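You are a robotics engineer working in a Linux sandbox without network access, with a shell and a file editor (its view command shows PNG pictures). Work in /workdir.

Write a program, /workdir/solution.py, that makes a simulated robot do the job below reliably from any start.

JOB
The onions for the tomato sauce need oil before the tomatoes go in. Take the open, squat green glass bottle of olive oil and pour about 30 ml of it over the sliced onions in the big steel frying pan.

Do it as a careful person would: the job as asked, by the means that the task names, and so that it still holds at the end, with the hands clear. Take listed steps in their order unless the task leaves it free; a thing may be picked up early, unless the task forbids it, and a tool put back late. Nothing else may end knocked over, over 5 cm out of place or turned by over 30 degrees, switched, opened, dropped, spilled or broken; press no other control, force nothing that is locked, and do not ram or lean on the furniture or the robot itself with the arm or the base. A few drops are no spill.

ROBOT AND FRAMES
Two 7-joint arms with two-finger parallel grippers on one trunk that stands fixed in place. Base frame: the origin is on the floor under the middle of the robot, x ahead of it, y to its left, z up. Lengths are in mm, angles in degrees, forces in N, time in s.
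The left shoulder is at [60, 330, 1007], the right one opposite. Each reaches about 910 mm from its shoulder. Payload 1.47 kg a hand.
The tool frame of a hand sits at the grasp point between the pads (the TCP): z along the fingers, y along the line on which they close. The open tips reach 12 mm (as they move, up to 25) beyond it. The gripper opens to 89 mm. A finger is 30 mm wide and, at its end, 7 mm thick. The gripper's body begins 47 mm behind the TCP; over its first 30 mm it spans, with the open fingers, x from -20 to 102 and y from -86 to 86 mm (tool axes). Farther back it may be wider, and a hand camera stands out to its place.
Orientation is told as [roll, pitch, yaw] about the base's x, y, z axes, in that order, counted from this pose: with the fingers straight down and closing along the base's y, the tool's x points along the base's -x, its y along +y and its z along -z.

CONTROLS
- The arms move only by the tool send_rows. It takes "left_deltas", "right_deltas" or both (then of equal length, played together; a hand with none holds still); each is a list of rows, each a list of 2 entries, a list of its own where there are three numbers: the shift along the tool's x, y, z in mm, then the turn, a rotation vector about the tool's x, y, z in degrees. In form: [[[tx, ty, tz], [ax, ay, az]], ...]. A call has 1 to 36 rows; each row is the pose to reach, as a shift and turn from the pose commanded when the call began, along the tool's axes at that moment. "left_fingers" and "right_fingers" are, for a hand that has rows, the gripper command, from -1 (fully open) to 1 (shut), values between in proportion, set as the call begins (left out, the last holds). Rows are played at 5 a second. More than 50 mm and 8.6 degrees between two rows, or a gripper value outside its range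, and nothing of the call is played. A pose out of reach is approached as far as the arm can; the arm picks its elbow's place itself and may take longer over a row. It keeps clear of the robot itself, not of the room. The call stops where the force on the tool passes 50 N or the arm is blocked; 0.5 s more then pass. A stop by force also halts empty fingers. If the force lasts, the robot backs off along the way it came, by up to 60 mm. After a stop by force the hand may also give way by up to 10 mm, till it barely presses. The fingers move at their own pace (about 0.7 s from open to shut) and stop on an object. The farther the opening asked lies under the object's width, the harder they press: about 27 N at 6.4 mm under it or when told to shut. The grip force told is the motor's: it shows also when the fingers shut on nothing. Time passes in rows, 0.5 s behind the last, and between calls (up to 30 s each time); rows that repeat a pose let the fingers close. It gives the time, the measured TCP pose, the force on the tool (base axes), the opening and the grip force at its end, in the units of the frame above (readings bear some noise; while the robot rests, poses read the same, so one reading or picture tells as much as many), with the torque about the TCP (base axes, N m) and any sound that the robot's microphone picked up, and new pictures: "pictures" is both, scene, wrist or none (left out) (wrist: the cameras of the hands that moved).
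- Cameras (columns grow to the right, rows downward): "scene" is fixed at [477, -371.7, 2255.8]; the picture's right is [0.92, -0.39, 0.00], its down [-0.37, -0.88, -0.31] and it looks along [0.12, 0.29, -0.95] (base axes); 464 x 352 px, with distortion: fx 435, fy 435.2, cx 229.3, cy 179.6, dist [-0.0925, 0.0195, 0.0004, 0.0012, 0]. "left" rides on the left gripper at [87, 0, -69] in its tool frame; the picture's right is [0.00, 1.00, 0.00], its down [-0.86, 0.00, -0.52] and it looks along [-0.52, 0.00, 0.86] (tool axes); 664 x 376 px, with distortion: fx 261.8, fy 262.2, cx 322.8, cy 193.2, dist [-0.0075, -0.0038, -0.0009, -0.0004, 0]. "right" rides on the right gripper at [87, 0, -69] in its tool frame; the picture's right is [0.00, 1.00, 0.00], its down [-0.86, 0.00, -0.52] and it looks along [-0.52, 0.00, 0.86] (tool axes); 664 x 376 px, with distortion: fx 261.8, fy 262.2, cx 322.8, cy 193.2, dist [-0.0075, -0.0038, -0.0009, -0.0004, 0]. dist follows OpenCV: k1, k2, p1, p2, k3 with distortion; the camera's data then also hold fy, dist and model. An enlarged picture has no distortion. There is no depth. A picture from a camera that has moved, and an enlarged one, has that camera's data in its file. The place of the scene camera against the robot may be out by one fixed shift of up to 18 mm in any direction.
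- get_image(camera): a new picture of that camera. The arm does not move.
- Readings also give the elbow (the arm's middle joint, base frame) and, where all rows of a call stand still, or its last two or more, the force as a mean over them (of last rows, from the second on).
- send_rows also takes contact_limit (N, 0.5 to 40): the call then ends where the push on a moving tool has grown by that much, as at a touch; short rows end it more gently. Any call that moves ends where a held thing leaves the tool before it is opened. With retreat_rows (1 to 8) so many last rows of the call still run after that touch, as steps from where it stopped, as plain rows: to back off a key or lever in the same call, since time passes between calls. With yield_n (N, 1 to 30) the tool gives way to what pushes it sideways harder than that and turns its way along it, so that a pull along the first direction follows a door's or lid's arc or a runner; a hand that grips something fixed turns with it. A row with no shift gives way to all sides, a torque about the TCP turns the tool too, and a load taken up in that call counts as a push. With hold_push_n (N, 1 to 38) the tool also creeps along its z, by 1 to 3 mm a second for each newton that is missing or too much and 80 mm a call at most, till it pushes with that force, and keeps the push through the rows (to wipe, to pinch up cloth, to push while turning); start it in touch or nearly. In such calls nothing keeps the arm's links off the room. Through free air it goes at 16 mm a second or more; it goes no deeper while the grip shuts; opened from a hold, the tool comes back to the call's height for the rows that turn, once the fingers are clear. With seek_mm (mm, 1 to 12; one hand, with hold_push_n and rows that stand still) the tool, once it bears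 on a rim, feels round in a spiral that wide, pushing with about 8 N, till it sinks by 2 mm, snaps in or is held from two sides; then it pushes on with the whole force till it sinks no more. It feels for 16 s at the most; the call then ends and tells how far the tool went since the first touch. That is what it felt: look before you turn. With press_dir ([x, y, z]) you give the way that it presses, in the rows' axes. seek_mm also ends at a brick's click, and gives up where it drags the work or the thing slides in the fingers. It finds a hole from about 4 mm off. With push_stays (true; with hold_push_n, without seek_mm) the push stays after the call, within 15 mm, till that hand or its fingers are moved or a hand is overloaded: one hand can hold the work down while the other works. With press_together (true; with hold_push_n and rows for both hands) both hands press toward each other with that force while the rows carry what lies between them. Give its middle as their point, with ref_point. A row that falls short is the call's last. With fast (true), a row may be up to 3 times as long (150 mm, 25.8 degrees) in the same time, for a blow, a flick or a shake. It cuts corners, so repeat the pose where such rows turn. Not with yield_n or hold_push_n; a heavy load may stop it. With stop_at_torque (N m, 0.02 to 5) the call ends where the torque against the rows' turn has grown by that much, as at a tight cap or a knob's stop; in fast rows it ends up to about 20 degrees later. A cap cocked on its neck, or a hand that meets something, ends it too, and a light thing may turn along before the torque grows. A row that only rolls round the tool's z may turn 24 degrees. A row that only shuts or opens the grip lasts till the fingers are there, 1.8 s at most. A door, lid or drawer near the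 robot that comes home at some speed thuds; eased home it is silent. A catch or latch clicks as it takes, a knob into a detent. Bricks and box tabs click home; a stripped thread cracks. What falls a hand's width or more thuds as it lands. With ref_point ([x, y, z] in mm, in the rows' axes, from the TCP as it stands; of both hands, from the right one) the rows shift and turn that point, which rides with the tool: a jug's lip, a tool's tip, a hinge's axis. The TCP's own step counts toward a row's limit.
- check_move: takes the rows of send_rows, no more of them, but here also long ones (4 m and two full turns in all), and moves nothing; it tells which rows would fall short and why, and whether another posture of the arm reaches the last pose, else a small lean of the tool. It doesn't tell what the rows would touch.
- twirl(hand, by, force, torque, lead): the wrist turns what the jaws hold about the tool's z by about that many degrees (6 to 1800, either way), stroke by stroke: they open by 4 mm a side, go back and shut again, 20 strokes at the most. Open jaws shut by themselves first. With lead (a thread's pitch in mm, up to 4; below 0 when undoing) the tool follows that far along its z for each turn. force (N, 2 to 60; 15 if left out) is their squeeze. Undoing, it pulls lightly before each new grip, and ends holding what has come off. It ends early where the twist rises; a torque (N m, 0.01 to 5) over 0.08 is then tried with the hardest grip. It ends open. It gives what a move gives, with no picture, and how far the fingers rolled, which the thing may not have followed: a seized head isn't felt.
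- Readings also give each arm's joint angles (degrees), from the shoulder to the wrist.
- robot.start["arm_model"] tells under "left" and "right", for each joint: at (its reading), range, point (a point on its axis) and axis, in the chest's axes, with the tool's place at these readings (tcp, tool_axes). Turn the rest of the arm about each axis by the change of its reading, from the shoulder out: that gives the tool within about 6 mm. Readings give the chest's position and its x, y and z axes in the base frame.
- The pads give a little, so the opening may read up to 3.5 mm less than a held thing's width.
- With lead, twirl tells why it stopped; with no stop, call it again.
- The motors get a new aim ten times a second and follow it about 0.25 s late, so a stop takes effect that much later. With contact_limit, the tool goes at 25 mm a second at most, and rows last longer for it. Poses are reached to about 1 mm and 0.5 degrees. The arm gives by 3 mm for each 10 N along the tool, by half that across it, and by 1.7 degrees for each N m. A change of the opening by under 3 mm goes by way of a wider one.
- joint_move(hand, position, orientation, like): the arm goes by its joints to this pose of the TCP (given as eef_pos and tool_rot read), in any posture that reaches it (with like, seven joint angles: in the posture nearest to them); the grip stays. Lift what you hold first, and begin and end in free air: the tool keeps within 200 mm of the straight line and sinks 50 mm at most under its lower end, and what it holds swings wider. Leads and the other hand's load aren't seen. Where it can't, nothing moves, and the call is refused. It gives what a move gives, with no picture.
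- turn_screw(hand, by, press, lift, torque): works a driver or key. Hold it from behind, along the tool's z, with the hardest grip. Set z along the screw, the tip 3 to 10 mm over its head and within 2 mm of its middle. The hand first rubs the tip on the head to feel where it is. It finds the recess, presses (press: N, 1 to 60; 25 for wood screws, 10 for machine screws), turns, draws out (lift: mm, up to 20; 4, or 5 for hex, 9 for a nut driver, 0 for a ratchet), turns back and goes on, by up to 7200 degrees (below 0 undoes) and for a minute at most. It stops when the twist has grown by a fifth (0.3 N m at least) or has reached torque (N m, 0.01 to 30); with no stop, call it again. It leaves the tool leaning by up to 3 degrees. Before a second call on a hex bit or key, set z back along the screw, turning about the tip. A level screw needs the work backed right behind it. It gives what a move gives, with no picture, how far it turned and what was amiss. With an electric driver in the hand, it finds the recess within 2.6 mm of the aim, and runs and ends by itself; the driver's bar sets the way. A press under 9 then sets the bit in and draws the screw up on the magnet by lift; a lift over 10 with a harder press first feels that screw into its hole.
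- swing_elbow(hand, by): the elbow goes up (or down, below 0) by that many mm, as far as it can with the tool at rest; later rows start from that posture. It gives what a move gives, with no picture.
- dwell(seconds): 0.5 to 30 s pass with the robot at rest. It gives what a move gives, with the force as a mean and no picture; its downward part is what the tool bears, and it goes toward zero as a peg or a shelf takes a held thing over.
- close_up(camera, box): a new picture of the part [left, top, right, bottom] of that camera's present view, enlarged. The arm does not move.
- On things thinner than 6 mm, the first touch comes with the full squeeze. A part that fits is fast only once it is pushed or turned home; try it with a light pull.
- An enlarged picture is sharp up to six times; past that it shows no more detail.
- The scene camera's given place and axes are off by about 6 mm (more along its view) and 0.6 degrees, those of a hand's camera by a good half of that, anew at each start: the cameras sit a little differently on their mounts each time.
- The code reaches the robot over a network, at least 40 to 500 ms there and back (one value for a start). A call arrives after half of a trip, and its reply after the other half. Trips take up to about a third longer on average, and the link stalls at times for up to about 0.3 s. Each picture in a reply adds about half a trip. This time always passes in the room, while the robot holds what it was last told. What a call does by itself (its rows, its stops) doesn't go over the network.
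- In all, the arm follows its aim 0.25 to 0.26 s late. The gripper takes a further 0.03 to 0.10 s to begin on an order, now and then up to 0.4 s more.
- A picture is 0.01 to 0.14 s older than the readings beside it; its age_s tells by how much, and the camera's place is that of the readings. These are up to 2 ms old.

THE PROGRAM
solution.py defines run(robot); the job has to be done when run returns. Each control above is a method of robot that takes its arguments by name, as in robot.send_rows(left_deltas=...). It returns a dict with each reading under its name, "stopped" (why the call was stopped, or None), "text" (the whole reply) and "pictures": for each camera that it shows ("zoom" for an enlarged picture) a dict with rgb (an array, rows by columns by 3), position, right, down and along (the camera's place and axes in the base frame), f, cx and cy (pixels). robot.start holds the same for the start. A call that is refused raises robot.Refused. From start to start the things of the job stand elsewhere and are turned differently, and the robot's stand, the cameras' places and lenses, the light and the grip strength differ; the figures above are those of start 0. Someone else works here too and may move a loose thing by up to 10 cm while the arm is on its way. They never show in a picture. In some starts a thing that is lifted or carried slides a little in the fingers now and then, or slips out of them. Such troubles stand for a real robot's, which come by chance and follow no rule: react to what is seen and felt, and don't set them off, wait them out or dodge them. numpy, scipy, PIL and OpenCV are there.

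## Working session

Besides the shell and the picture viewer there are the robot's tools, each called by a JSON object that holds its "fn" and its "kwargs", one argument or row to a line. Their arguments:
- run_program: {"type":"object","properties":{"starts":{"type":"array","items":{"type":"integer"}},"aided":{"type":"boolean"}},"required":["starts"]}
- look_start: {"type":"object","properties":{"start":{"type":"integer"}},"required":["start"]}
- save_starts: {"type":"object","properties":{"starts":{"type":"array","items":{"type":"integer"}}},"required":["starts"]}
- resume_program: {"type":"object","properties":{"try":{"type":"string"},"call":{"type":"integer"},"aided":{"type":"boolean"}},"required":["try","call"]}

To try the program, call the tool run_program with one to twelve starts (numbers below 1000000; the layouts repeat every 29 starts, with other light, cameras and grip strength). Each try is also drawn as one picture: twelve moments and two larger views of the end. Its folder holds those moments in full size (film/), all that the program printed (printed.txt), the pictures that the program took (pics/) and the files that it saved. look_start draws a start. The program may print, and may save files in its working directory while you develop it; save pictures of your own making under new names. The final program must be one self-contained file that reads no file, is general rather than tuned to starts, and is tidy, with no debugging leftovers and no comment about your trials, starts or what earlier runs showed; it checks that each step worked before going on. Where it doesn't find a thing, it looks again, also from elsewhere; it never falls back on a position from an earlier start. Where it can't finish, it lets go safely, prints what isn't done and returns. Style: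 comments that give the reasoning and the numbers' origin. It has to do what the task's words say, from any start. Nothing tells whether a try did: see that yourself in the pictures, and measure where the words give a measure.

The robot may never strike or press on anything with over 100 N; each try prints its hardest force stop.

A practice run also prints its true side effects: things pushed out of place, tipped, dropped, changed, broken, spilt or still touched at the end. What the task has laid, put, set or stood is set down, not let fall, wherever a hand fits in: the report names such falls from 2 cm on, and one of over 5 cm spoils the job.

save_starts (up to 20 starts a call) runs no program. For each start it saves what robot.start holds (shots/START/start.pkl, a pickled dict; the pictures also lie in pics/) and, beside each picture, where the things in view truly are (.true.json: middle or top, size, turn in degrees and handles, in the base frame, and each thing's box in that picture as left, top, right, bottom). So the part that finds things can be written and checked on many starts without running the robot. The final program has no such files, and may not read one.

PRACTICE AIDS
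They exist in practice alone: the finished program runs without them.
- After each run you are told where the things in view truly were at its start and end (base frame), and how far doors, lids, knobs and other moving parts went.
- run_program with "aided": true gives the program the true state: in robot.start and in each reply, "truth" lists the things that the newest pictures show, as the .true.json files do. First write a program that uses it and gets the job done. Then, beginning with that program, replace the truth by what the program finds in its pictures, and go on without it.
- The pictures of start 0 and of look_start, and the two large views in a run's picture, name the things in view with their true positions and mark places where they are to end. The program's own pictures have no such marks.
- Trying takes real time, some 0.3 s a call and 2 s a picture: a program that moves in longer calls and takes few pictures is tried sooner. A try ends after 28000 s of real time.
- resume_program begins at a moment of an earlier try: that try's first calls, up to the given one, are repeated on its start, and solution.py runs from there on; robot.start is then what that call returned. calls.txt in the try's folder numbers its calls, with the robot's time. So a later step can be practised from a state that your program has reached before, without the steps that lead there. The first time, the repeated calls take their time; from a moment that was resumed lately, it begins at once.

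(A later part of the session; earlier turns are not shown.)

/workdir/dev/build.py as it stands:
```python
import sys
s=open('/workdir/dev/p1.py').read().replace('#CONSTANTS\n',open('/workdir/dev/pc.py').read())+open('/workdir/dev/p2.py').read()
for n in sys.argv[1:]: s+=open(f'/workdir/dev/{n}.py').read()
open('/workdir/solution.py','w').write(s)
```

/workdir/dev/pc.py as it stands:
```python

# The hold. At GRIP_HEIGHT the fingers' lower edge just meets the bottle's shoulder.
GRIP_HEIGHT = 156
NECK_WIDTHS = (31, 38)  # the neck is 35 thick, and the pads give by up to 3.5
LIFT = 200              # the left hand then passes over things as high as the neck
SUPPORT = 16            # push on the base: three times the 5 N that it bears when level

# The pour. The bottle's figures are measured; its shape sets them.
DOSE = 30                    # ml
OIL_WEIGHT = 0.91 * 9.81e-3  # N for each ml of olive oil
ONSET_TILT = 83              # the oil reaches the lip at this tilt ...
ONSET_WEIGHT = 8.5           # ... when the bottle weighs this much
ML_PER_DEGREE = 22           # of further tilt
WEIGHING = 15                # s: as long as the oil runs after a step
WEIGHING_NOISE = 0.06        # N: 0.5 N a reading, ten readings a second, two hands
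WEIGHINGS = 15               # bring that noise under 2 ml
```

{"fn": "resume_program", "kwargs": {
  "try": "031_start1305",
  "call": 20
}}

```text
start 1305: the program ran to its end; ended at 63 s after 3 calls; force stops 0; side effects: none; picture: runs/034_start1305/film.png
truly, at the start (base frame, mm): olive oil bottle middle [668.0, -318.0, 1065.0], turned 175.0 degrees; frying pan middle [710.0, 211.0, 1033.0], turned 32.0 degrees; onion slice middle [474.0, 135.0, 1002.0], turned -130.0 degrees; onion slice middle [491.0, 85.0, 997.0], turned -128.0 degrees; onion slice middle [479.0, 176.0, 997.0], turned -158.0 degrees; onion slice middle [504.0, 80.0, 999.0], turned 179.0 degrees; peeled tomato middle [451.0, -122.0, 1052.0]; onion slice middle [496.0, 145.0, 993.0], turned 61.0 degrees; tuna can middle [564.0, -557.0, 1103.0], turned 152.0 degrees; onion slice middle [517.0, 75.0, 993.0], turned 134.0 degrees; parmesan chunk middle [467.0, -445.0, 1013.0], turned 166.0 degrees; peeled tomato middle [504.0, -114.0, 1039.0]; onion slice middle [553.0, 71.0, 997.0], turned -85.0 degrees; onion slice middle [550.0, 49.0, 993.0], turned 128.0 degrees; peeled tomato middle [450.0, -145.0, 1025.0]; onion slice middle [544.0, 198.0, 993.0], turned 137.0 degrees
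truly, at the end (base frame, mm): olive oil bottle middle [662.0, -310.0, 1265.0], turned 175.0 degrees; frying pan middle [710.0, 211.0, 1033.0], turned 32.0 degrees; peeled tomato middle [563.0, -250.0, 1047.0]; peeled tomato middle [588.0, -204.0, 1040.0]; serving spoon middle [531.0, -292.0, 1064.0], turned 91.0 degrees; peeled tomato middle [552.0, -222.0, 1018.0]; peeled tomato middle [502.0, -262.0, 1027.0]; peeled tomato middle [570.0, -175.0, 1018.0]; peeled tomato middle [523.0, -174.0, 1030.0]; butcher block board middle [548.0, -252.0, 960.0], turned 90.0 degrees; glass bowl middle [503.0, -197.0, 1029.0], turned 90.0 degrees; peeled tomato middle [470.0, -216.0, 1040.0]; peeled tomato middle [546.0, -129.0, 1033.0]; parmesan chunk middle [467.0, -445.0, 1013.0], turned 166.0 degrees; peeled tomato middle [504.0, -114.0, 1039.0]; tuna can middle [564.0, -557.0, 1103.0], turned 152.0 degrees
8.21 [-0.03, 0.04, -8.39] [-0.02, -0.06, 0.18]
8.41 [-0.06, 0.08, -8.45] [0.0, 0.05, 0.04]
8.540000000000001 [0.12, 0.04, -8.49] [-0.03, -0.07, -0.05]
```

```bash
cd /workdir/dev; python build.py; cmp ../solution.py final_034.py && echo clean; python -c "
for s in (1537,1822,2643,3901,4747,8128,61803,141421,271828,500009): print(s,s%29)"
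```

```text
clean
1537 0
1822 24
2643 4
3901 15
4747 20
8128 8
61803 4
141421 17
271828 11
500009 20
```

{"fn": "run_program", "kwargs": {
  "starts": [1305,1537,1822,2643,3901,4747,8128,61803,141421,271828,500009]
}}

```text
start 1305: the program ran to its end; ended at 1675 s after 509 calls; force stops 0; side effects: none; picture: runs/035_start1305/film.png
truly, at the start (base frame, mm): olive oil bottle middle [668.0, -318.0, 1065.0], turned 175.0 degrees; frying pan middle [710.0, 211.0, 1033.0], turned 32.0 degrees; onion slice middle [474.0, 135.0, 1002.0], turned -130.0 degrees; onion slice middle [491.0, 85.0, 997.0], turned -128.0 degrees; onion slice middle [479.0, 176.0, 997.0], turned -158.0 degrees; onion slice middle [504.0, 80.0, 999.0], turned 179.0 degrees; peeled tomato middle [451.0, -122.0, 1052.0]; onion slice middle [496.0, 145.0, 993.0], turned 61.0 degrees; tuna can middle [564.0, -557.0, 1103.0], turned 152.0 degrees; onion slice middle [517.0, 75.0, 993.0], turned 134.0 degrees; parmesan chunk middle [467.0, -445.0, 1013.0], turned 166.0 degrees; peeled tomato middle [504.0, -114.0, 1039.0]; onion slice middle [553.0, 71.0, 997.0], turned -85.0 degrees; onion slice middle [550.0, 49.0, 993.0], turned 128.0 degrees; peeled tomato middle [450.0, -145.0, 1025.0]; onion slice middle [544.0, 198.0, 993.0], turned 137.0 degrees
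truly, at the end (base frame, mm): olive oil bottle middle [663.0, -320.0, 1065.0], turned 180.0 degrees; frying pan middle [710.0, 211.0, 1033.0], turned 32.0 degrees; onion slice middle [583.0, 118.0, 993.0], turned -37.0 degrees; onion slice middle [558.0, 129.0, 993.0], turned 11.0 degrees; onion slice middle [607.0, 171.0, 993.0], turned 163.0 degrees; onion slice middle [553.0, 71.0, 997.0], turned -85.0 degrees; onion slice middle [607.0, 78.0, 993.0], turned -7.0 degrees; onion slice middle [502.0, 80.0, 999.0], turned 177.0 degrees; onion slice middle [544.0, 198.0, 993.0], turned 137.0 degrees; onion slice middle [517.0, 75.0, 993.0], turned 134.0 degrees; onion slice middle [496.0, 145.0, 993.0], turned 61.0 degrees; onion slice middle [550.0, 49.0, 993.0], turned 128.0 degrees; onion slice middle [589.0, 29.0, 999.0], turned -24.0 degrees; onion slice middle [474.0, 135.0, 1002.0], turned -130.0 degrees; onion slice middle [618.0, 218.0, 993.0], turned -138.0 degrees; onion slice middle [491.0, 85.0, 997.0], turned -130.0 degrees
Poured about 30 ml of oil.

start 1537: the program ran to its end; ended at 1316 s after 435 calls; force stops 0; side effects: none; picture: runs/035_start1537/film.png
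truly, at the start (base frame, mm): olive oil bottle middle [668.0, -318.0, 1065.0], turned 175.0 degrees; frying pan middle [710.0, 211.0, 1033.0], turned 32.0 degrees; onion slice middle [474.0, 135.0, 1002.0], turned -130.0 degrees; onion slice middle [491.0, 85.0, 997.0], turned -128.0 degrees; peeled tomato middle [451.0, -122.0, 1052.0]; onion slice middle [504.0, 80.0, 999.0], turned 179.0 degrees; onion slice middle [479.0, 176.0, 997.0], turned -158.0 degrees; onion slice middle [496.0, 145.0, 993.0], turned 61.0 degrees; onion slice middle [517.0, 75.0, 993.0], turned 134.0 degrees; tuna can middle [564.0, -557.0, 1103.0], turned 152.0 degrees; peeled tomato middle [504.0, -114.0, 1039.0]; peeled tomato middle [450.0, -145.0, 1025.0]; onion slice middle [553.0, 71.0, 997.0], turned -85.0 degrees; onion slice middle [550.0, 49.0, 993.0], turned 128.0 degrees; parmesan chunk middle [467.0, -445.0, 1013.0], turned 166.0 degrees; onion slice middle [558.0, 129.0, 993.0], turned 11.0 degrees
truly, at the end (base frame, mm): olive oil bottle middle [663.0, -317.0, 1065.0], turned -180.0 degrees; frying pan middle [710.0, 211.0, 1033.0], turned 32.0 degrees; onion slice middle [582.0, 118.0, 993.0], turned -37.0 degrees; onion slice middle [558.0, 129.0, 993.0], turned 11.0 degrees; onion slice middle [607.0, 171.0, 993.0], turned 163.0 degrees; onion slice middle [553.0, 71.0, 997.0], turned -85.0 degrees; onion slice middle [607.0, 78.0, 993.0], turned -7.0 degrees; onion slice middle [544.0, 198.0, 993.0], turned 137.0 degrees; onion slice middle [502.0, 80.0, 999.0], turned 177.0 degrees; onion slice middle [517.0, 75.0, 993.0], turned 134.0 degrees; onion slice middle [496.0, 145.0, 993.0], turned 61.0 degrees; onion slice middle [589.0, 29.0, 999.0], turned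 -24.0 degrees; onion slice middle [550.0, 49.0, 993.0], turned 128.0 degrees; onion slice middle [618.0, 218.0, 993.0], turned -138.0 degrees; onion slice middle [474.0, 135.0, 1002.0], turned -130.0 degrees; onion slice middle [491.0, 85.0, 997.0], turned -130.0 degrees
The bottle slipped out; looking for it again.
Poured about 32 ml of oil.

start 1822: the program ran to its end; ended at 1206 s after 393 calls; force stops 0; side effects: none; picture: runs/035_start1822/film.png
truly, at the start (base frame, mm): olive oil bottle middle [668.0, -268.0, 1065.0], turned 175.0 degrees; frying pan middle [710.0, 261.0, 1033.0], turned 32.0 degrees; onion slice middle [474.0, 185.0, 1002.0], turned -130.0 degrees; onion slice middle [479.0, 226.0, 997.0], turned -158.0 degrees; onion slice middle [491.0, 135.0, 997.0], turned -128.0 degrees; onion slice middle [504.0, 130.0, 999.0], turned 179.0 degrees; onion slice middle [496.0, 195.0, 993.0], turned 61.0 degrees; onion slice middle [517.0, 125.0, 993.0], turned 134.0 degrees; peeled tomato middle [449.0, -75.0, 1051.0]; onion slice middle [553.0, 121.0, 997.0], turned -85.0 degrees; onion slice middle [544.0, 248.0, 993.0], turned 137.0 degrees; onion slice middle [558.0, 179.0, 993.0], turned 11.0 degrees; onion slice middle [550.0, 99.0, 993.0], turned 128.0 degrees; tuna can middle [564.0, -507.0, 1103.0], turned 152.0 degrees; onion slice middle [545.0, 292.0, 993.0], turned -42.0 degrees; onion slice middle [583.0, 169.0, 996.0], turned -41.0 degrees
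truly, at the end (base frame, mm): olive oil bottle middle [665.0, -268.0, 1065.0], turned 175.0 degrees; frying pan middle [710.0, 261.0, 1033.0], turned 32.0 degrees; onion slice middle [553.0, 121.0, 997.0], turned -85.0 degrees; onion slice middle [589.0, 79.0, 999.0], turned -24.0 degrees; onion slice middle [582.0, 168.0, 993.0], turned -37.0 degrees; onion slice middle [607.0, 128.0, 993.0], turned -7.0 degrees; onion slice middle [550.0, 99.0, 993.0], turned 128.0 degrees; onion slice middle [558.0, 179.0, 993.0], turned 11.0 degrees; onion slice middle [502.0, 130.0, 999.0], turned 177.0 degrees; onion slice middle [517.0, 125.0, 993.0], turned 134.0 degrees; onion slice middle [598.0, 63.0, 993.0], turned -93.0 degrees; onion slice middle [491.0, 135.0, 997.0], turned -130.0 degrees; onion slice middle [607.0, 221.0, 993.0], turned 163.0 degrees; onion slice middle [662.0, 78.0, 993.0], turned -138.0 degrees; onion slice middle [684.0, 143.0, 993.0], turned -21.0 degrees; onion slice middle [496.0, 195.0, 993.0], turned 61.0 degrees
Poured about 29 ml of oil.

start 2643: the program ran to its end; ended at 1194 s after 369 calls; force stops 0; side effects: none; picture: runs/035_start2643/film.png
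truly, at the start (base frame, mm): olive oil bottle middle [718.0, -268.0, 1065.0], turned 175.0 degrees; frying pan middle [760.0, 261.0, 1033.0], turned 32.0 degrees; peeled tomato middle [499.0, -75.0, 1051.0]; peeled tomato middle [497.0, -97.0, 1024.0]; onion slice middle [524.0, 185.0, 1002.0], turned -130.0 degrees; onion slice middle [554.0, 130.0, 999.0], turned 179.0 degrees; peeled tomato middle [551.0, -66.0, 1038.0]; peeled tomato middle [473.0, -146.0, 1025.0]; onion slice middle [529.0, 226.0, 997.0], turned -158.0 degrees; onion slice middle [567.0, 125.0, 993.0], turned 134.0 degrees; onion slice middle [546.0, 195.0, 993.0], turned 61.0 degrees; peeled tomato middle [518.0, -168.0, 1039.0]; onion slice middle [600.0, 99.0, 993.0], turned 128.0 degrees; onion slice middle [603.0, 121.0, 997.0], turned -85.0 degrees; peeled tomato middle [593.0, -82.0, 1032.0]; peeled tomato middle [569.0, -126.0, 1029.0]
truly, at the end (base frame, mm): olive oil bottle middle [717.0, -269.0, 1065.0], turned 172.0 degrees; frying pan middle [760.0, 261.0, 1033.0], turned 32.0 degrees; onion slice middle [552.0, 130.0, 999.0], turned 177.0 degrees; onion slice middle [603.0, 121.0, 997.0], turned -85.0 degrees; onion slice middle [541.0, 135.0, 997.0], turned -130.0 degrees; onion slice middle [567.0, 125.0, 993.0], turned 134.0 degrees; onion slice middle [600.0, 99.0, 993.0], turned 128.0 degrees; onion slice middle [608.0, 179.0, 993.0], turned 11.0 degrees; onion slice middle [524.0, 185.0, 1002.0], turned -130.0 degrees; onion slice middle [639.0, 79.0, 999.0], turned -24.0 degrees; onion slice middle [632.0, 168.0, 993.0], turned -37.0 degrees; onion slice middle [546.0, 195.0, 993.0], turned 61.0 degrees; onion slice middle [657.0, 128.0, 993.0], turned -7.0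 degrees; onion slice middle [529.0, 226.0, 997.0], turned -159.0 degrees; onion slice middle [648.0, 63.0, 993.0], turned -93.0 degrees; onion slice middle [657.0, 221.0, 993.0], turned 163.0 degrees
Poured about 33 ml of oil.

start 3901: the program ran to its end; ended at 1890 s after 588 calls; force stops 0; side effects: none; picture: runs/035_start3901/film.png
truly, at the start (base frame, mm): olive oil bottle middle [668.0, -268.0, 1065.0], turned 175.0 degrees; frying pan middle [710.0, 261.0, 1033.0], turned 32.0 degrees; peeled tomato middle [449.0, -75.0, 1051.0]; tuna can middle [564.0, -507.0, 1103.0], turned 152.0 degrees; onion slice middle [491.0, 135.0, 997.0], turned -128.0 degrees; onion slice middle [474.0, 185.0, 1002.0], turned -130.0 degrees; onion slice middle [504.0, 130.0, 999.0], turned 179.0 degrees; parmesan chunk middle [467.0, -396.0, 1013.0], turned 166.0 degrees; peeled tomato middle [447.0, -97.0, 1024.0]; peeled tomato middle [501.0, -66.0, 1038.0]; onion slice middle [479.0, 226.0, 997.0], turned -158.0 degrees; onion slice middle [517.0, 125.0, 993.0], turned 134.0 degrees; onion slice middle [496.0, 195.0, 993.0], turned 61.0 degrees; peeled tomato middle [423.0, -146.0, 1025.0]; onion slice middle [550.0, 99.0, 993.0], turned 128.0 degrees; onion slice middle [553.0, 121.0, 997.0], turned -85.0 degrees
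truly, at the end (base frame, mm): olive oil bottle middle [667.0, -270.0, 1065.0], turned 172.0 degrees; frying pan middle [710.0, 261.0, 1033.0], turned 32.0 degrees; onion slice middle [553.0, 121.0, 997.0], turned -85.0 degrees; onion slice middle [589.0, 79.0, 999.0], turned -24.0 degrees; onion slice middle [607.0, 128.0, 993.0], turned -7.0 degrees; onion slice middle [582.0, 168.0, 993.0], turned -37.0 degrees; onion slice middle [550.0, 99.0, 993.0], turned 128.0 degrees; onion slice middle [558.0, 179.0, 993.0], turned 11.0 degrees; onion slice middle [502.0, 130.0, 999.0], turned 177.0 degrees; onion slice middle [517.0, 125.0, 993.0], turned 134.0 degrees; onion slice middle [598.0, 63.0, 993.0], turned -93.0 degrees; onion slice middle [491.0, 135.0, 997.0], turned -130.0 degrees; onion slice middle [607.0, 221.0, 993.0], turned 163.0 degrees; onion slice middle [662.0, 78.0, 993.0], turned -138.0 degrees; onion slice middle [684.0, 143.0, 993.0], turned -21.0 degrees; onion slice middle [474.0, 185.0, 1002.0], turned -130.0 degrees
Poured about 31 ml of oil.

start 4747: the program ran to its end; ended at 1688 s after 516 calls; force stops 0; side effects: none; picture: runs/035_start4747/film.png
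truly, at the start (base frame, mm): olive oil bottle middle [668.0, -268.0, 1065.0], turned 175.0 degrees; frying pan middle [710.0, 261.0, 1033.0], turned 32.0 degrees; tuna can middle [564.0, -507.0, 1103.0], turned 152.0 degrees; peeled tomato middle [449.0, -75.0, 1051.0]; onion slice middle [474.0, 185.0, 1002.0], turned -130.0 degrees; onion slice middle [491.0, 135.0, 997.0], turned -128.0 degrees; onion slice middle [504.0, 130.0, 999.0], turned 179.0 degrees; onion slice middle [479.0, 226.0, 997.0], turned -158.0 degrees; parmesan chunk middle [467.0, -396.0, 1013.0], turned 166.0 degrees; onion slice middle [496.0, 195.0, 993.0], turned 61.0 degrees; onion slice middle [517.0, 125.0, 993.0], turned 134.0 degrees; peeled tomato middle [501.0, -66.0, 1038.0]; peeled tomato middle [447.0, -97.0, 1024.0]; onion slice middle [553.0, 121.0, 997.0], turned -85.0 degrees; onion slice middle [550.0, 99.0, 993.0], turned 128.0 degrees; whole tomato can middle [567.0, -509.0, 1011.0], turned 152.0 degrees
truly, at the end (base frame, mm): olive oil bottle middle [666.0, -269.0, 1065.0], turned 175.0 degrees; frying pan middle [710.0, 261.0, 1033.0], turned 32.0 degrees; onion slice middle [553.0, 121.0, 997.0], turned -85.0 degrees; onion slice middle [589.0, 79.0, 999.0], turned -24.0 degrees; onion slice middle [582.0, 168.0, 993.0], turned -36.0 degrees; onion slice middle [607.0, 128.0, 993.0], turned -7.0 degrees; onion slice middle [558.0, 179.0, 993.0], turned 11.0 degrees; onion slice middle [550.0, 99.0, 993.0], turned 128.0 degrees; onion slice middle [503.0, 130.0, 999.0], turned 177.0 degrees; onion slice middle [517.0, 125.0, 993.0], turned 134.0 degrees; onion slice middle [598.0, 63.0, 993.0], turned -93.0 degrees; onion slice middle [491.0, 135.0, 997.0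], turned -130.0 degrees; onion slice middle [607.0, 221.0, 993.0], turned 163.0 degrees; onion slice middle [662.0, 78.0, 993.0], turned -138.0 degrees; onion slice middle [684.0, 143.0, 993.0], turned -21.0 degrees; onion slice middle [496.0, 195.0, 993.0], turned 61.0 degrees
Poured about 30 ml of oil.

start 8128: the program ran to its end; ended at 1269 s after 412 calls; force stops 0; side effects: none; picture: runs/035_start8128/film.png
truly, at the start (base frame, mm): olive oil bottle middle [718.0, -268.0, 1065.0], turned 175.0 degrees; frying pan middle [760.0, 262.0, 1033.0], turned 32.0 degrees; peeled tomato middle [499.0, -74.0, 1051.0]; onion slice middle [524.0, 185.0, 1002.0], turned -130.0 degrees; onion slice middle [541.0, 136.0, 997.0], turned -128.0 degrees; onion slice middle [554.0, 131.0, 999.0], turned 179.0 degrees; onion slice middle [529.0, 226.0, 997.0], turned -158.0 degrees; tuna can middle [614.0, -506.0, 1103.0], turned 152.0 degrees; onion slice middle [546.0, 195.0, 993.0], turned 61.0 degrees; peeled tomato middle [497.0, -97.0, 1024.0]; onion slice middle [567.0, 126.0, 993.0], turned 134.0 degrees; peeled tomato middle [551.0, -66.0, 1038.0]; parmesan chunk middle [517.0, -395.0, 1013.0], turned 166.0 degrees; peeled tomato middle [474.0, -146.0, 1025.0]; onion slice middle [600.0, 99.0, 993.0], turned 128.0 degrees; onion slice middle [603.0, 121.0, 997.0], turned -85.0 degrees
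truly, at the end (base frame, mm): olive oil bottle middle [717.0, -271.0, 1065.0], turned 177.0 degrees; frying pan middle [760.0, 262.0, 1033.0], turned 32.0 degrees; onion slice middle [552.0, 131.0, 999.0], turned 177.0 degrees; onion slice middle [603.0, 121.0, 997.0], turned -85.0 degrees; onion slice middle [541.0, 136.0, 997.0], turned -129.0 degrees; onion slice middle [567.0, 126.0, 993.0], turned 134.0 degrees; onion slice middle [600.0, 99.0, 993.0], turned 128.0 degrees; onion slice middle [608.0, 180.0, 993.0], turned 10.0 degrees; onion slice middle [639.0, 79.0, 999.0], turned -24.0 degrees; onion slice middle [524.0, 185.0, 1002.0], turned -130.0 degrees; onion slice middle [632.0, 168.0, 993.0], turned -38.0 degrees; onion slice middle [546.0, 195.0, 993.0], turned 61.0 degrees; onion slice middle [657.0, 128.0, 993.0], turned -7.0 degrees; onion slice middle [648.0, 63.0, 993.0], turned -93.0 degrees; onion slice middle [529.0, 226.0, 997.0], turned -158.0 degrees; onion slice middle [657.0, 222.0, 993.0], turned 163.0 degrees
Poured about 28 ml of oil.

start 61803: the program ran to its end; ended at 1192 s after 379 calls; force stops 0; side effects: none; picture: runs/035_start61803/film.png
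truly, at the start (base frame, mm): olive oil bottle middle [718.0, -268.0, 1065.0], turned 175.0 degrees; frying pan middle [760.0, 261.0, 1033.0], turned 32.0 degrees; peeled tomato middle [499.0, -75.0, 1051.0]; onion slice middle [524.0, 185.0, 1002.0], turned -130.0 degrees; tuna can middle [614.0, -507.0, 1103.0], turned 152.0 degrees; onion slice middle [541.0, 135.0, 997.0], turned -128.0 degrees; onion slice middle [529.0, 226.0, 997.0], turned -158.0 degrees; onion slice middle [554.0, 130.0, 999.0], turned 179.0 degrees; parmesan chunk middle [517.0, -396.0, 1013.0], turned 166.0 degrees; onion slice middle [546.0, 195.0, 993.0], turned 61.0 degrees; onion slice middle [567.0, 125.0, 993.0], turned 134.0 degrees; peeled tomato middle [497.0, -97.0, 1024.0]; peeled tomato middle [551.0, -66.0, 1038.0]; peeled tomato middle [473.0, -146.0, 1025.0]; onion slice middle [600.0, 99.0, 993.0], turned 128.0 degrees; onion slice middle [603.0, 121.0, 997.0], turned -85.0 degrees
truly, at the end (base frame, mm): olive oil bottle middle [720.0, -271.0, 1065.0], turned 174.0 degrees; frying pan middle [760.0, 261.0, 1033.0], turned 32.0 degrees; onion slice middle [553.0, 130.0, 999.0], turned 177.0 degrees; onion slice middle [603.0, 121.0, 997.0], turned -85.0 degrees; onion slice middle [541.0, 135.0, 997.0], turned -130.0 degrees; onion slice middle [567.0, 125.0, 993.0], turned 134.0 degrees; onion slice middle [600.0, 99.0, 993.0], turned 128.0 degrees; onion slice middle [608.0, 179.0, 993.0], turned 11.0 degrees; onion slice middle [524.0, 185.0, 1002.0], turned -130.0 degrees; onion slice middle [639.0, 79.0, 999.0], turned -24.0 degrees; onion slice middle [632.0, 168.0, 993.0], turned -37.0 degrees; onion slice middle [546.0, 195.0, 993.0], turned 61.0 degrees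; onion slice middle [657.0, 128.0, 993.0], turned -7.0 degrees; onion slice middle [529.0, 226.0, 997.0], turned -158.0 degrees; onion slice middle [648.0, 63.0, 993.0], turned -93.0 degrees; onion slice middle [657.0, 221.0, 993.0], turned 163.0 degrees
Poured about 30 ml of oil.

start 141421: the program ran to its end; ended at 1929 s after 548 calls; force stops 0; side effects: none; picture: runs/035_start141421/film.png
truly, at the start (base frame, mm): olive oil bottle middle [668.0, -268.0, 1065.0], turned 175.0 degrees; frying pan middle [710.0, 261.0, 1033.0], turned 32.0 degrees; peeled tomato middle [449.0, -74.0, 1051.0]; onion slice middle [491.0, 136.0, 997.0], turned -128.0 degrees; onion slice middle [474.0, 185.0, 1002.0], turned -130.0 degrees; onion slice middle [504.0, 131.0, 999.0], turned 179.0 degrees; onion slice middle [479.0, 226.0, 997.0], turned -158.0 degrees; tuna can middle [564.0, -506.0, 1103.0], turned 152.0 degrees; peeled tomato middle [447.0, -97.0, 1024.0]; onion slice middle [496.0, 195.0, 993.0], turned 61.0 degrees; onion slice middle [517.0, 126.0, 993.0], turned 134.0 degrees; peeled tomato middle [501.0, -66.0, 1038.0]; parmesan chunk middle [467.0, -395.0, 1013.0], turned 166.0 degrees; onion slice middle [550.0, 99.0, 993.0], turned 128.0 degrees; onion slice middle [553.0, 121.0, 997.0], turned -85.0 degrees; peeled tomato middle [424.0, -146.0, 1025.0]
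truly, at the end (base frame, mm): olive oil bottle middle [668.0, -269.0, 1065.0], turned 178.0 degrees; frying pan middle [710.0, 261.0, 1033.0], turned 32.0 degrees; onion slice middle [553.0, 121.0, 997.0], turned -85.0 degrees; onion slice middle [589.0, 79.0, 999.0], turned -24.0 degrees; onion slice middle [607.0, 128.0, 993.0], turned -7.0 degrees; onion slice middle [582.0, 168.0, 993.0], turned -37.0 degrees; onion slice middle [550.0, 99.0, 993.0], turned 128.0 degrees; onion slice middle [558.0, 179.0, 993.0], turned 11.0 degrees; onion slice middle [502.0, 130.0, 999.0], turned 177.0 degrees; onion slice middle [517.0, 126.0, 993.0], turned 134.0 degrees; onion slice middle [598.0, 63.0, 993.0], turned -93.0 degrees; onion slice middle [491.0, 135.0, 997.0], turned -130.0 degrees; onion slice middle [607.0, 221.0, 993.0], turned 163.0 degrees; onion slice middle [662.0, 79.0, 993.0], turned -138.0 degrees; onion slice middle [684.0, 144.0, 993.0], turned -21.0 degrees; onion slice middle [474.0, 185.0, 1002.0], turned -130.0 degrees
Poured about 31 ml of oil.

start 271828: the program ran to its end; ended at 2405 s after 701 calls; force stops 0; side effects: none; picture: runs/035_start271828/film.png
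truly, at the start (base frame, mm): olive oil bottle middle [668.0, -268.0, 1065.0], turned 175.0 degrees; frying pan middle [710.0, 261.0, 1033.0], turned 32.0 degrees; onion slice middle [474.0, 185.0, 1002.0], turned -130.0 degrees; onion slice middle [491.0, 136.0, 997.0], turned -128.0 degrees; onion slice middle [479.0, 226.0, 997.0], turned -158.0 degrees; onion slice middle [504.0, 131.0, 999.0], turned 179.0 degrees; onion slice middle [496.0, 195.0, 993.0], turned 61.0 degrees; onion slice middle [517.0, 126.0, 993.0], turned 134.0 degrees; peeled tomato middle [449.0, -74.0, 1051.0]; onion slice middle [553.0, 121.0, 997.0], turned -85.0 degrees; onion slice middle [550.0, 99.0, 993.0], turned 128.0 degrees; onion slice middle [558.0, 179.0, 993.0], turned 11.0 degrees; onion slice middle [544.0, 249.0, 993.0], turned 137.0 degrees; peeled tomato middle [501.0, -66.0, 1038.0]; onion slice middle [583.0, 169.0, 996.0], turned -41.0 degrees; tuna can middle [564.0, -506.0, 1103.0], turned 152.0 degrees
truly, at the end (base frame, mm): olive oil bottle middle [667.0, -270.0, 1065.0], turned 174.0 degrees; frying pan middle [710.0, 261.0, 1033.0], turned 32.0 degrees; onion slice middle [552.0, 121.0, 997.0], turned -82.0 degrees; onion slice middle [589.0, 80.0, 999.0], turned -24.0 degrees; onion slice middle [607.0, 128.0, 993.0], turned -7.0 degrees; onion slice middle [582.0, 168.0, 993.0], turned -37.0 degrees; onion slice middle [550.0, 99.0, 993.0], turned 128.0 degrees; onion slice middle [558.0, 179.0, 993.0], turned 11.0 degrees; onion slice middle [500.0, 130.0, 999.0], turned 175.0 degrees; onion slice middle [517.0, 126.0, 993.0], turned 134.0 degrees; onion slice middle [598.0, 63.0, 993.0], turned -93.0 degrees; onion slice middle [490.0, 134.0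, 997.0], turned -136.0 degrees; onion slice middle [607.0, 221.0, 993.0], turned 163.0 degrees; onion slice middle [662.0, 79.0, 993.0], turned -138.0 degrees; onion slice middle [474.0, 185.0, 1002.0], turned -130.0 degrees; onion slice middle [684.0, 144.0, 993.0], turned -21.0 degrees
Poured about 32 ml of oil.

start 500009: the program ran to its end; ended at 1501 s after 442 calls; force stops 0; side effects: none; picture: runs/035_start500009/film.png
truly, at the start (base frame, mm): olive oil bottle middle [668.0, -268.0, 1065.0], turned 175.0 degrees; frying pan middle [710.0, 261.0, 1033.0], turned 32.0 degrees; peeled tomato middle [449.0, -74.0, 1051.0]; onion slice middle [474.0, 185.0, 1002.0], turned -130.0 degrees; onion slice middle [491.0, 136.0, 997.0], turned -128.0 degrees; onion slice middle [504.0, 131.0, 999.0], turned 179.0 degrees; onion slice middle [479.0, 226.0, 997.0], turned -158.0 degrees; tuna can middle [564.0, -506.0, 1103.0], turned 152.0 degrees; onion slice middle [496.0, 195.0, 993.0], turned 61.0 degrees; onion slice middle [517.0, 126.0, 993.0], turned 134.0 degrees; peeled tomato middle [447.0, -97.0, 1024.0]; peeled tomato middle [501.0, -66.0, 1038.0]; parmesan chunk middle [467.0, -395.0, 1013.0], turned 166.0 degrees; onion slice middle [550.0, 99.0, 993.0], turned 128.0 degrees; onion slice middle [553.0, 121.0, 997.0], turned -85.0 degrees; peeled tomato middle [424.0, -146.0, 1025.0]
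truly, at the end (base frame, mm): olive oil bottle middle [668.0, -269.0, 1065.0], turned 173.0 degrees; frying pan middle [710.0, 261.0, 1033.0], turned 32.0 degrees; onion slice middle [553.0, 121.0, 997.0], turned -85.0 degrees; onion slice middle [589.0, 79.0, 999.0], turned -24.0 degrees; onion slice middle [582.0, 168.0, 993.0], turned -37.0 degrees; onion slice middle [607.0, 128.0, 993.0], turned -7.0 degrees; onion slice middle [550.0, 99.0, 993.0], turned 128.0 degrees; onion slice middle [558.0, 179.0, 993.0], turned 11.0 degrees; onion slice middle [502.0, 130.0, 999.0], turned 177.0 degrees; onion slice middle [517.0, 126.0, 993.0], turned 134.0 degrees; onion slice middle [598.0, 63.0, 993.0], turned -93.0 degrees; onion slice middle [491.0, 135.0, 997.0], turned -130.0 degrees; onion slice middle [607.0, 221.0, 993.0], turned 163.0 degrees; onion slice middle [662.0, 79.0, 993.0], turned -138.0 degrees; onion slice middle [684.0, 144.0, 993.0], turned -21.0 degrees; onion slice middle [474.0, 185.0, 1002.0], turned -130.0 degrees
Poured about 32 ml of oil.
```

```bash
cd /workdir/dev; python pud.py right ../runs/035_start* | tr '\n' ' '; cmp ../solution.py ../runs/035_start1305/solution.py && echo same; grep -nE "open\(|truth|pickle|import time" ../solution.py; head -32 ../runs/035_start1537/calls.txt | awk '{printf "%s:%s%s ", $1,$2,substr($4,1,1)}'
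```

```text
start1305 104cm2 ['30'] start141421 107cm2 ['31'] start1537 121cm2 ['32'] start1822 111cm2 ['29'] start2643 129cm2 ['33'] start271828 156cm2 ['32'] start3901 124cm2 ['31'] start4747 113cm2 ['30'] start500009 112cm2 ['32'] start61803 111cm2 ['30'] start8128 88cm2 ['28'] same
1:2.6s 2:6.2s 3:6.2g 4:11.6s 5:13.8s 6:15.4s 7:18.2s 8:22.2s 9:22.3g 10:25.4s 11:25.5g 12:27.8s 13:27.9g 14:32.1s 15:34.5s 16:37.5s 17:39.8s 18:41.0s 19:43.4s 20:44.9s 21:47.3s 22:47.4g 23:50.2s 24:50.3g 25:52.7s 26:52.8g 27:56.6s 28:58.8s 29:60.0s 30:64.3s 31:65.5s 32:67.9s 
```

View /workdir/dev/m.png

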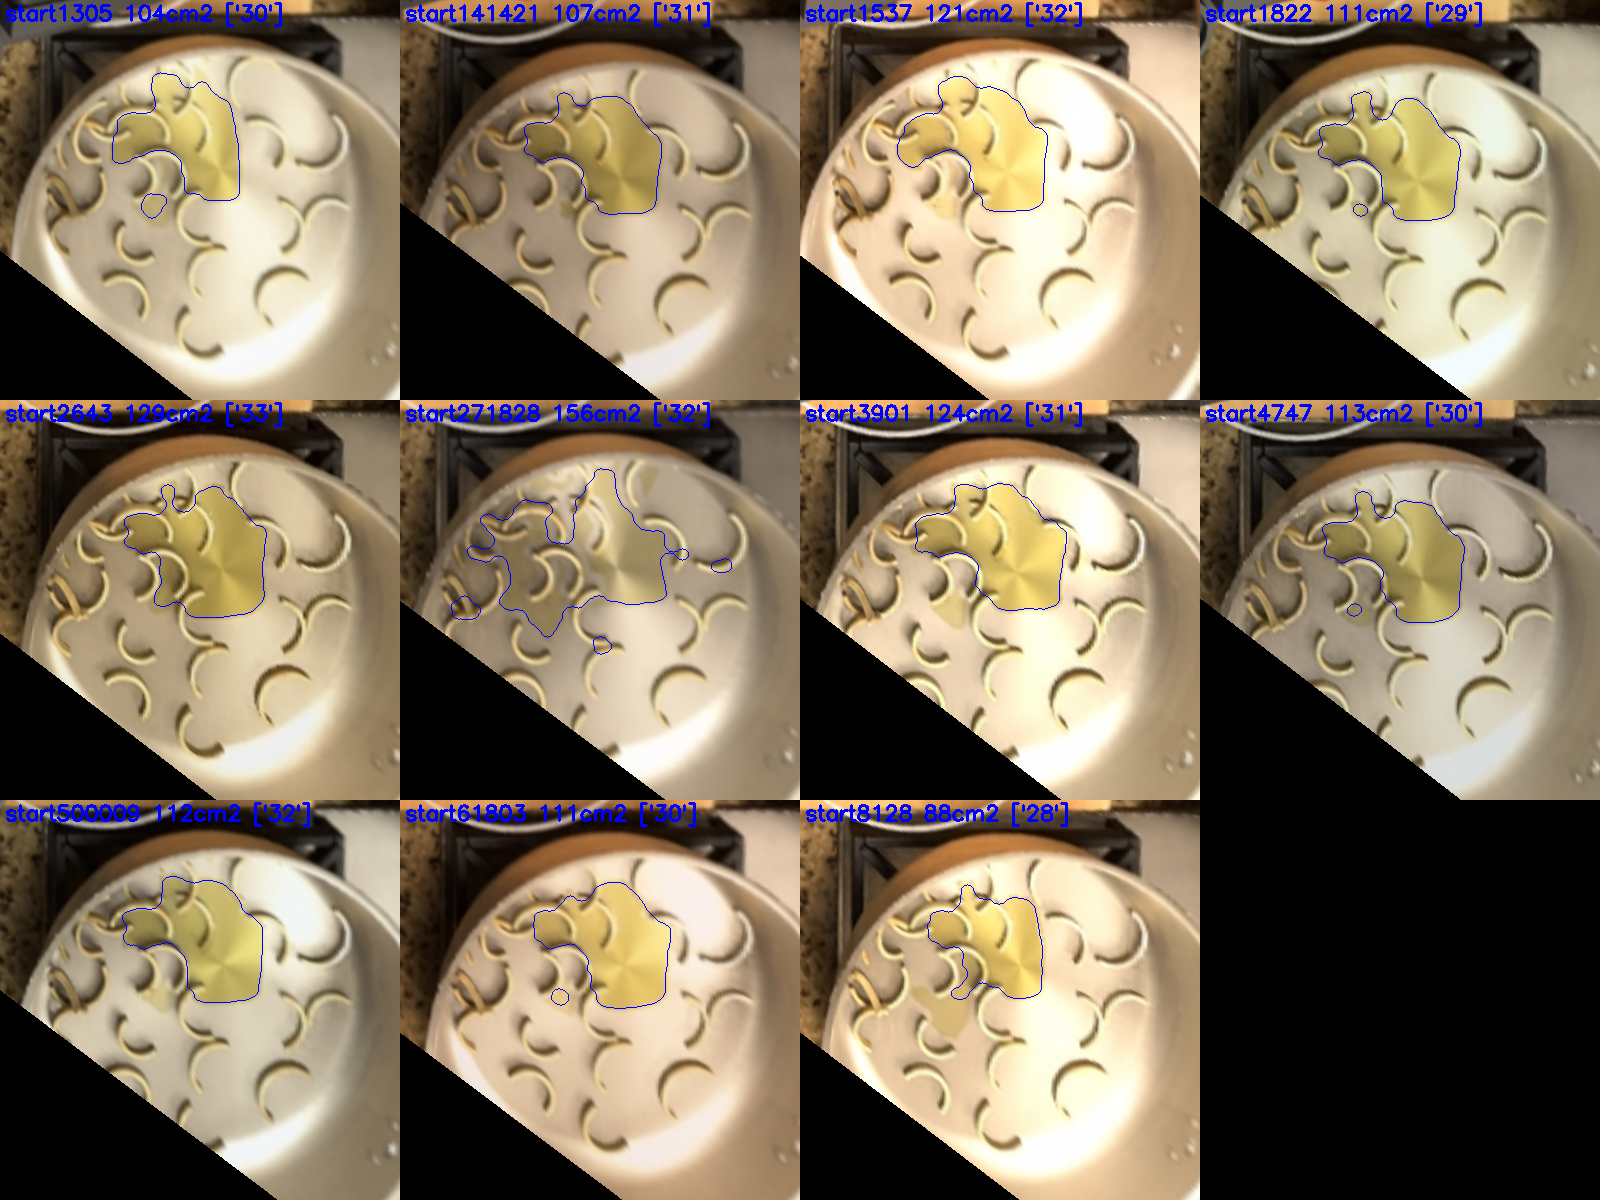

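View /workdir/runs/035_start1537/film.png

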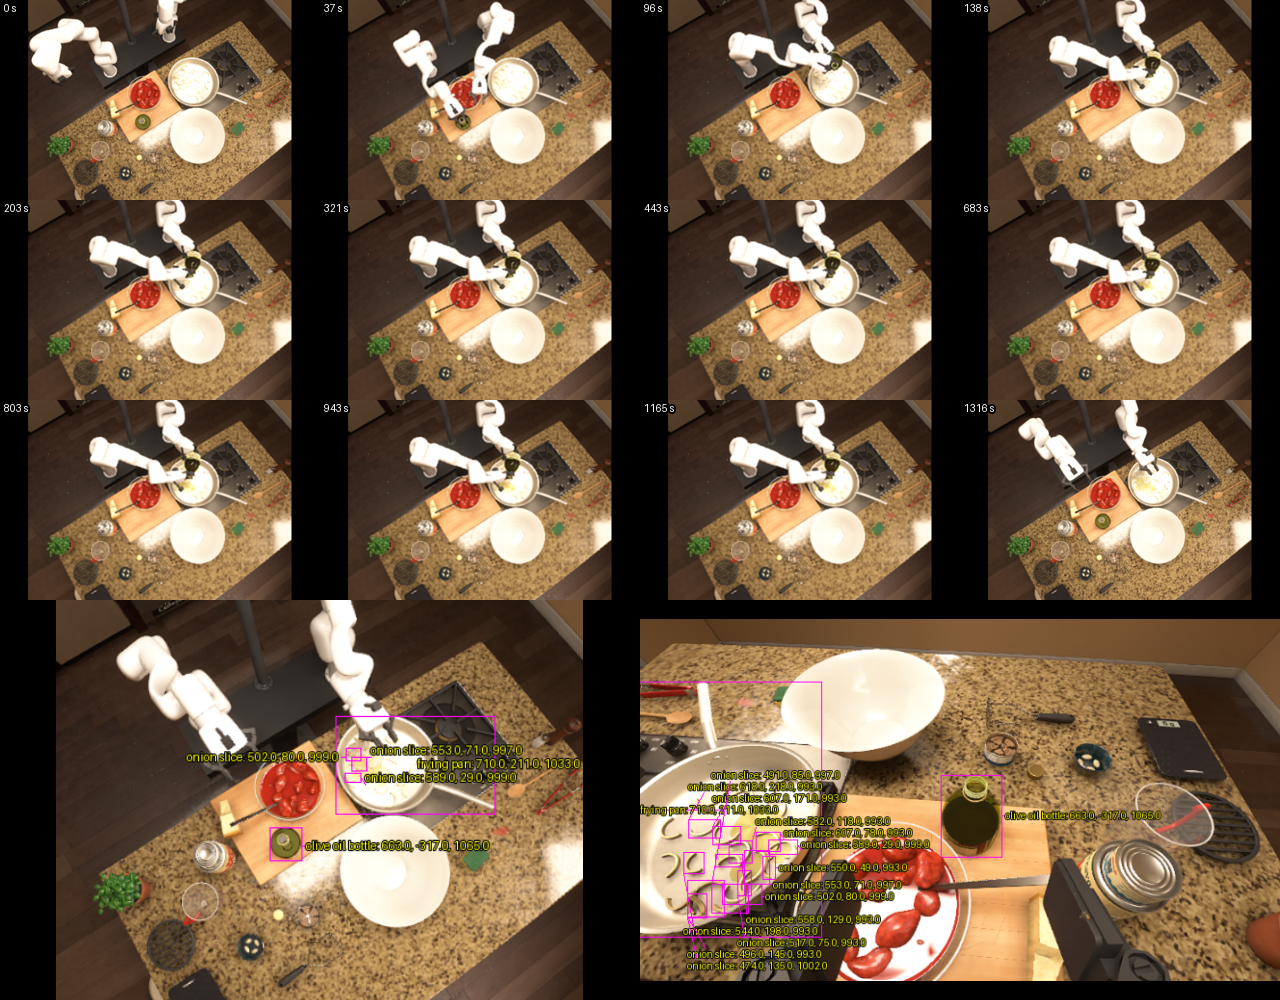

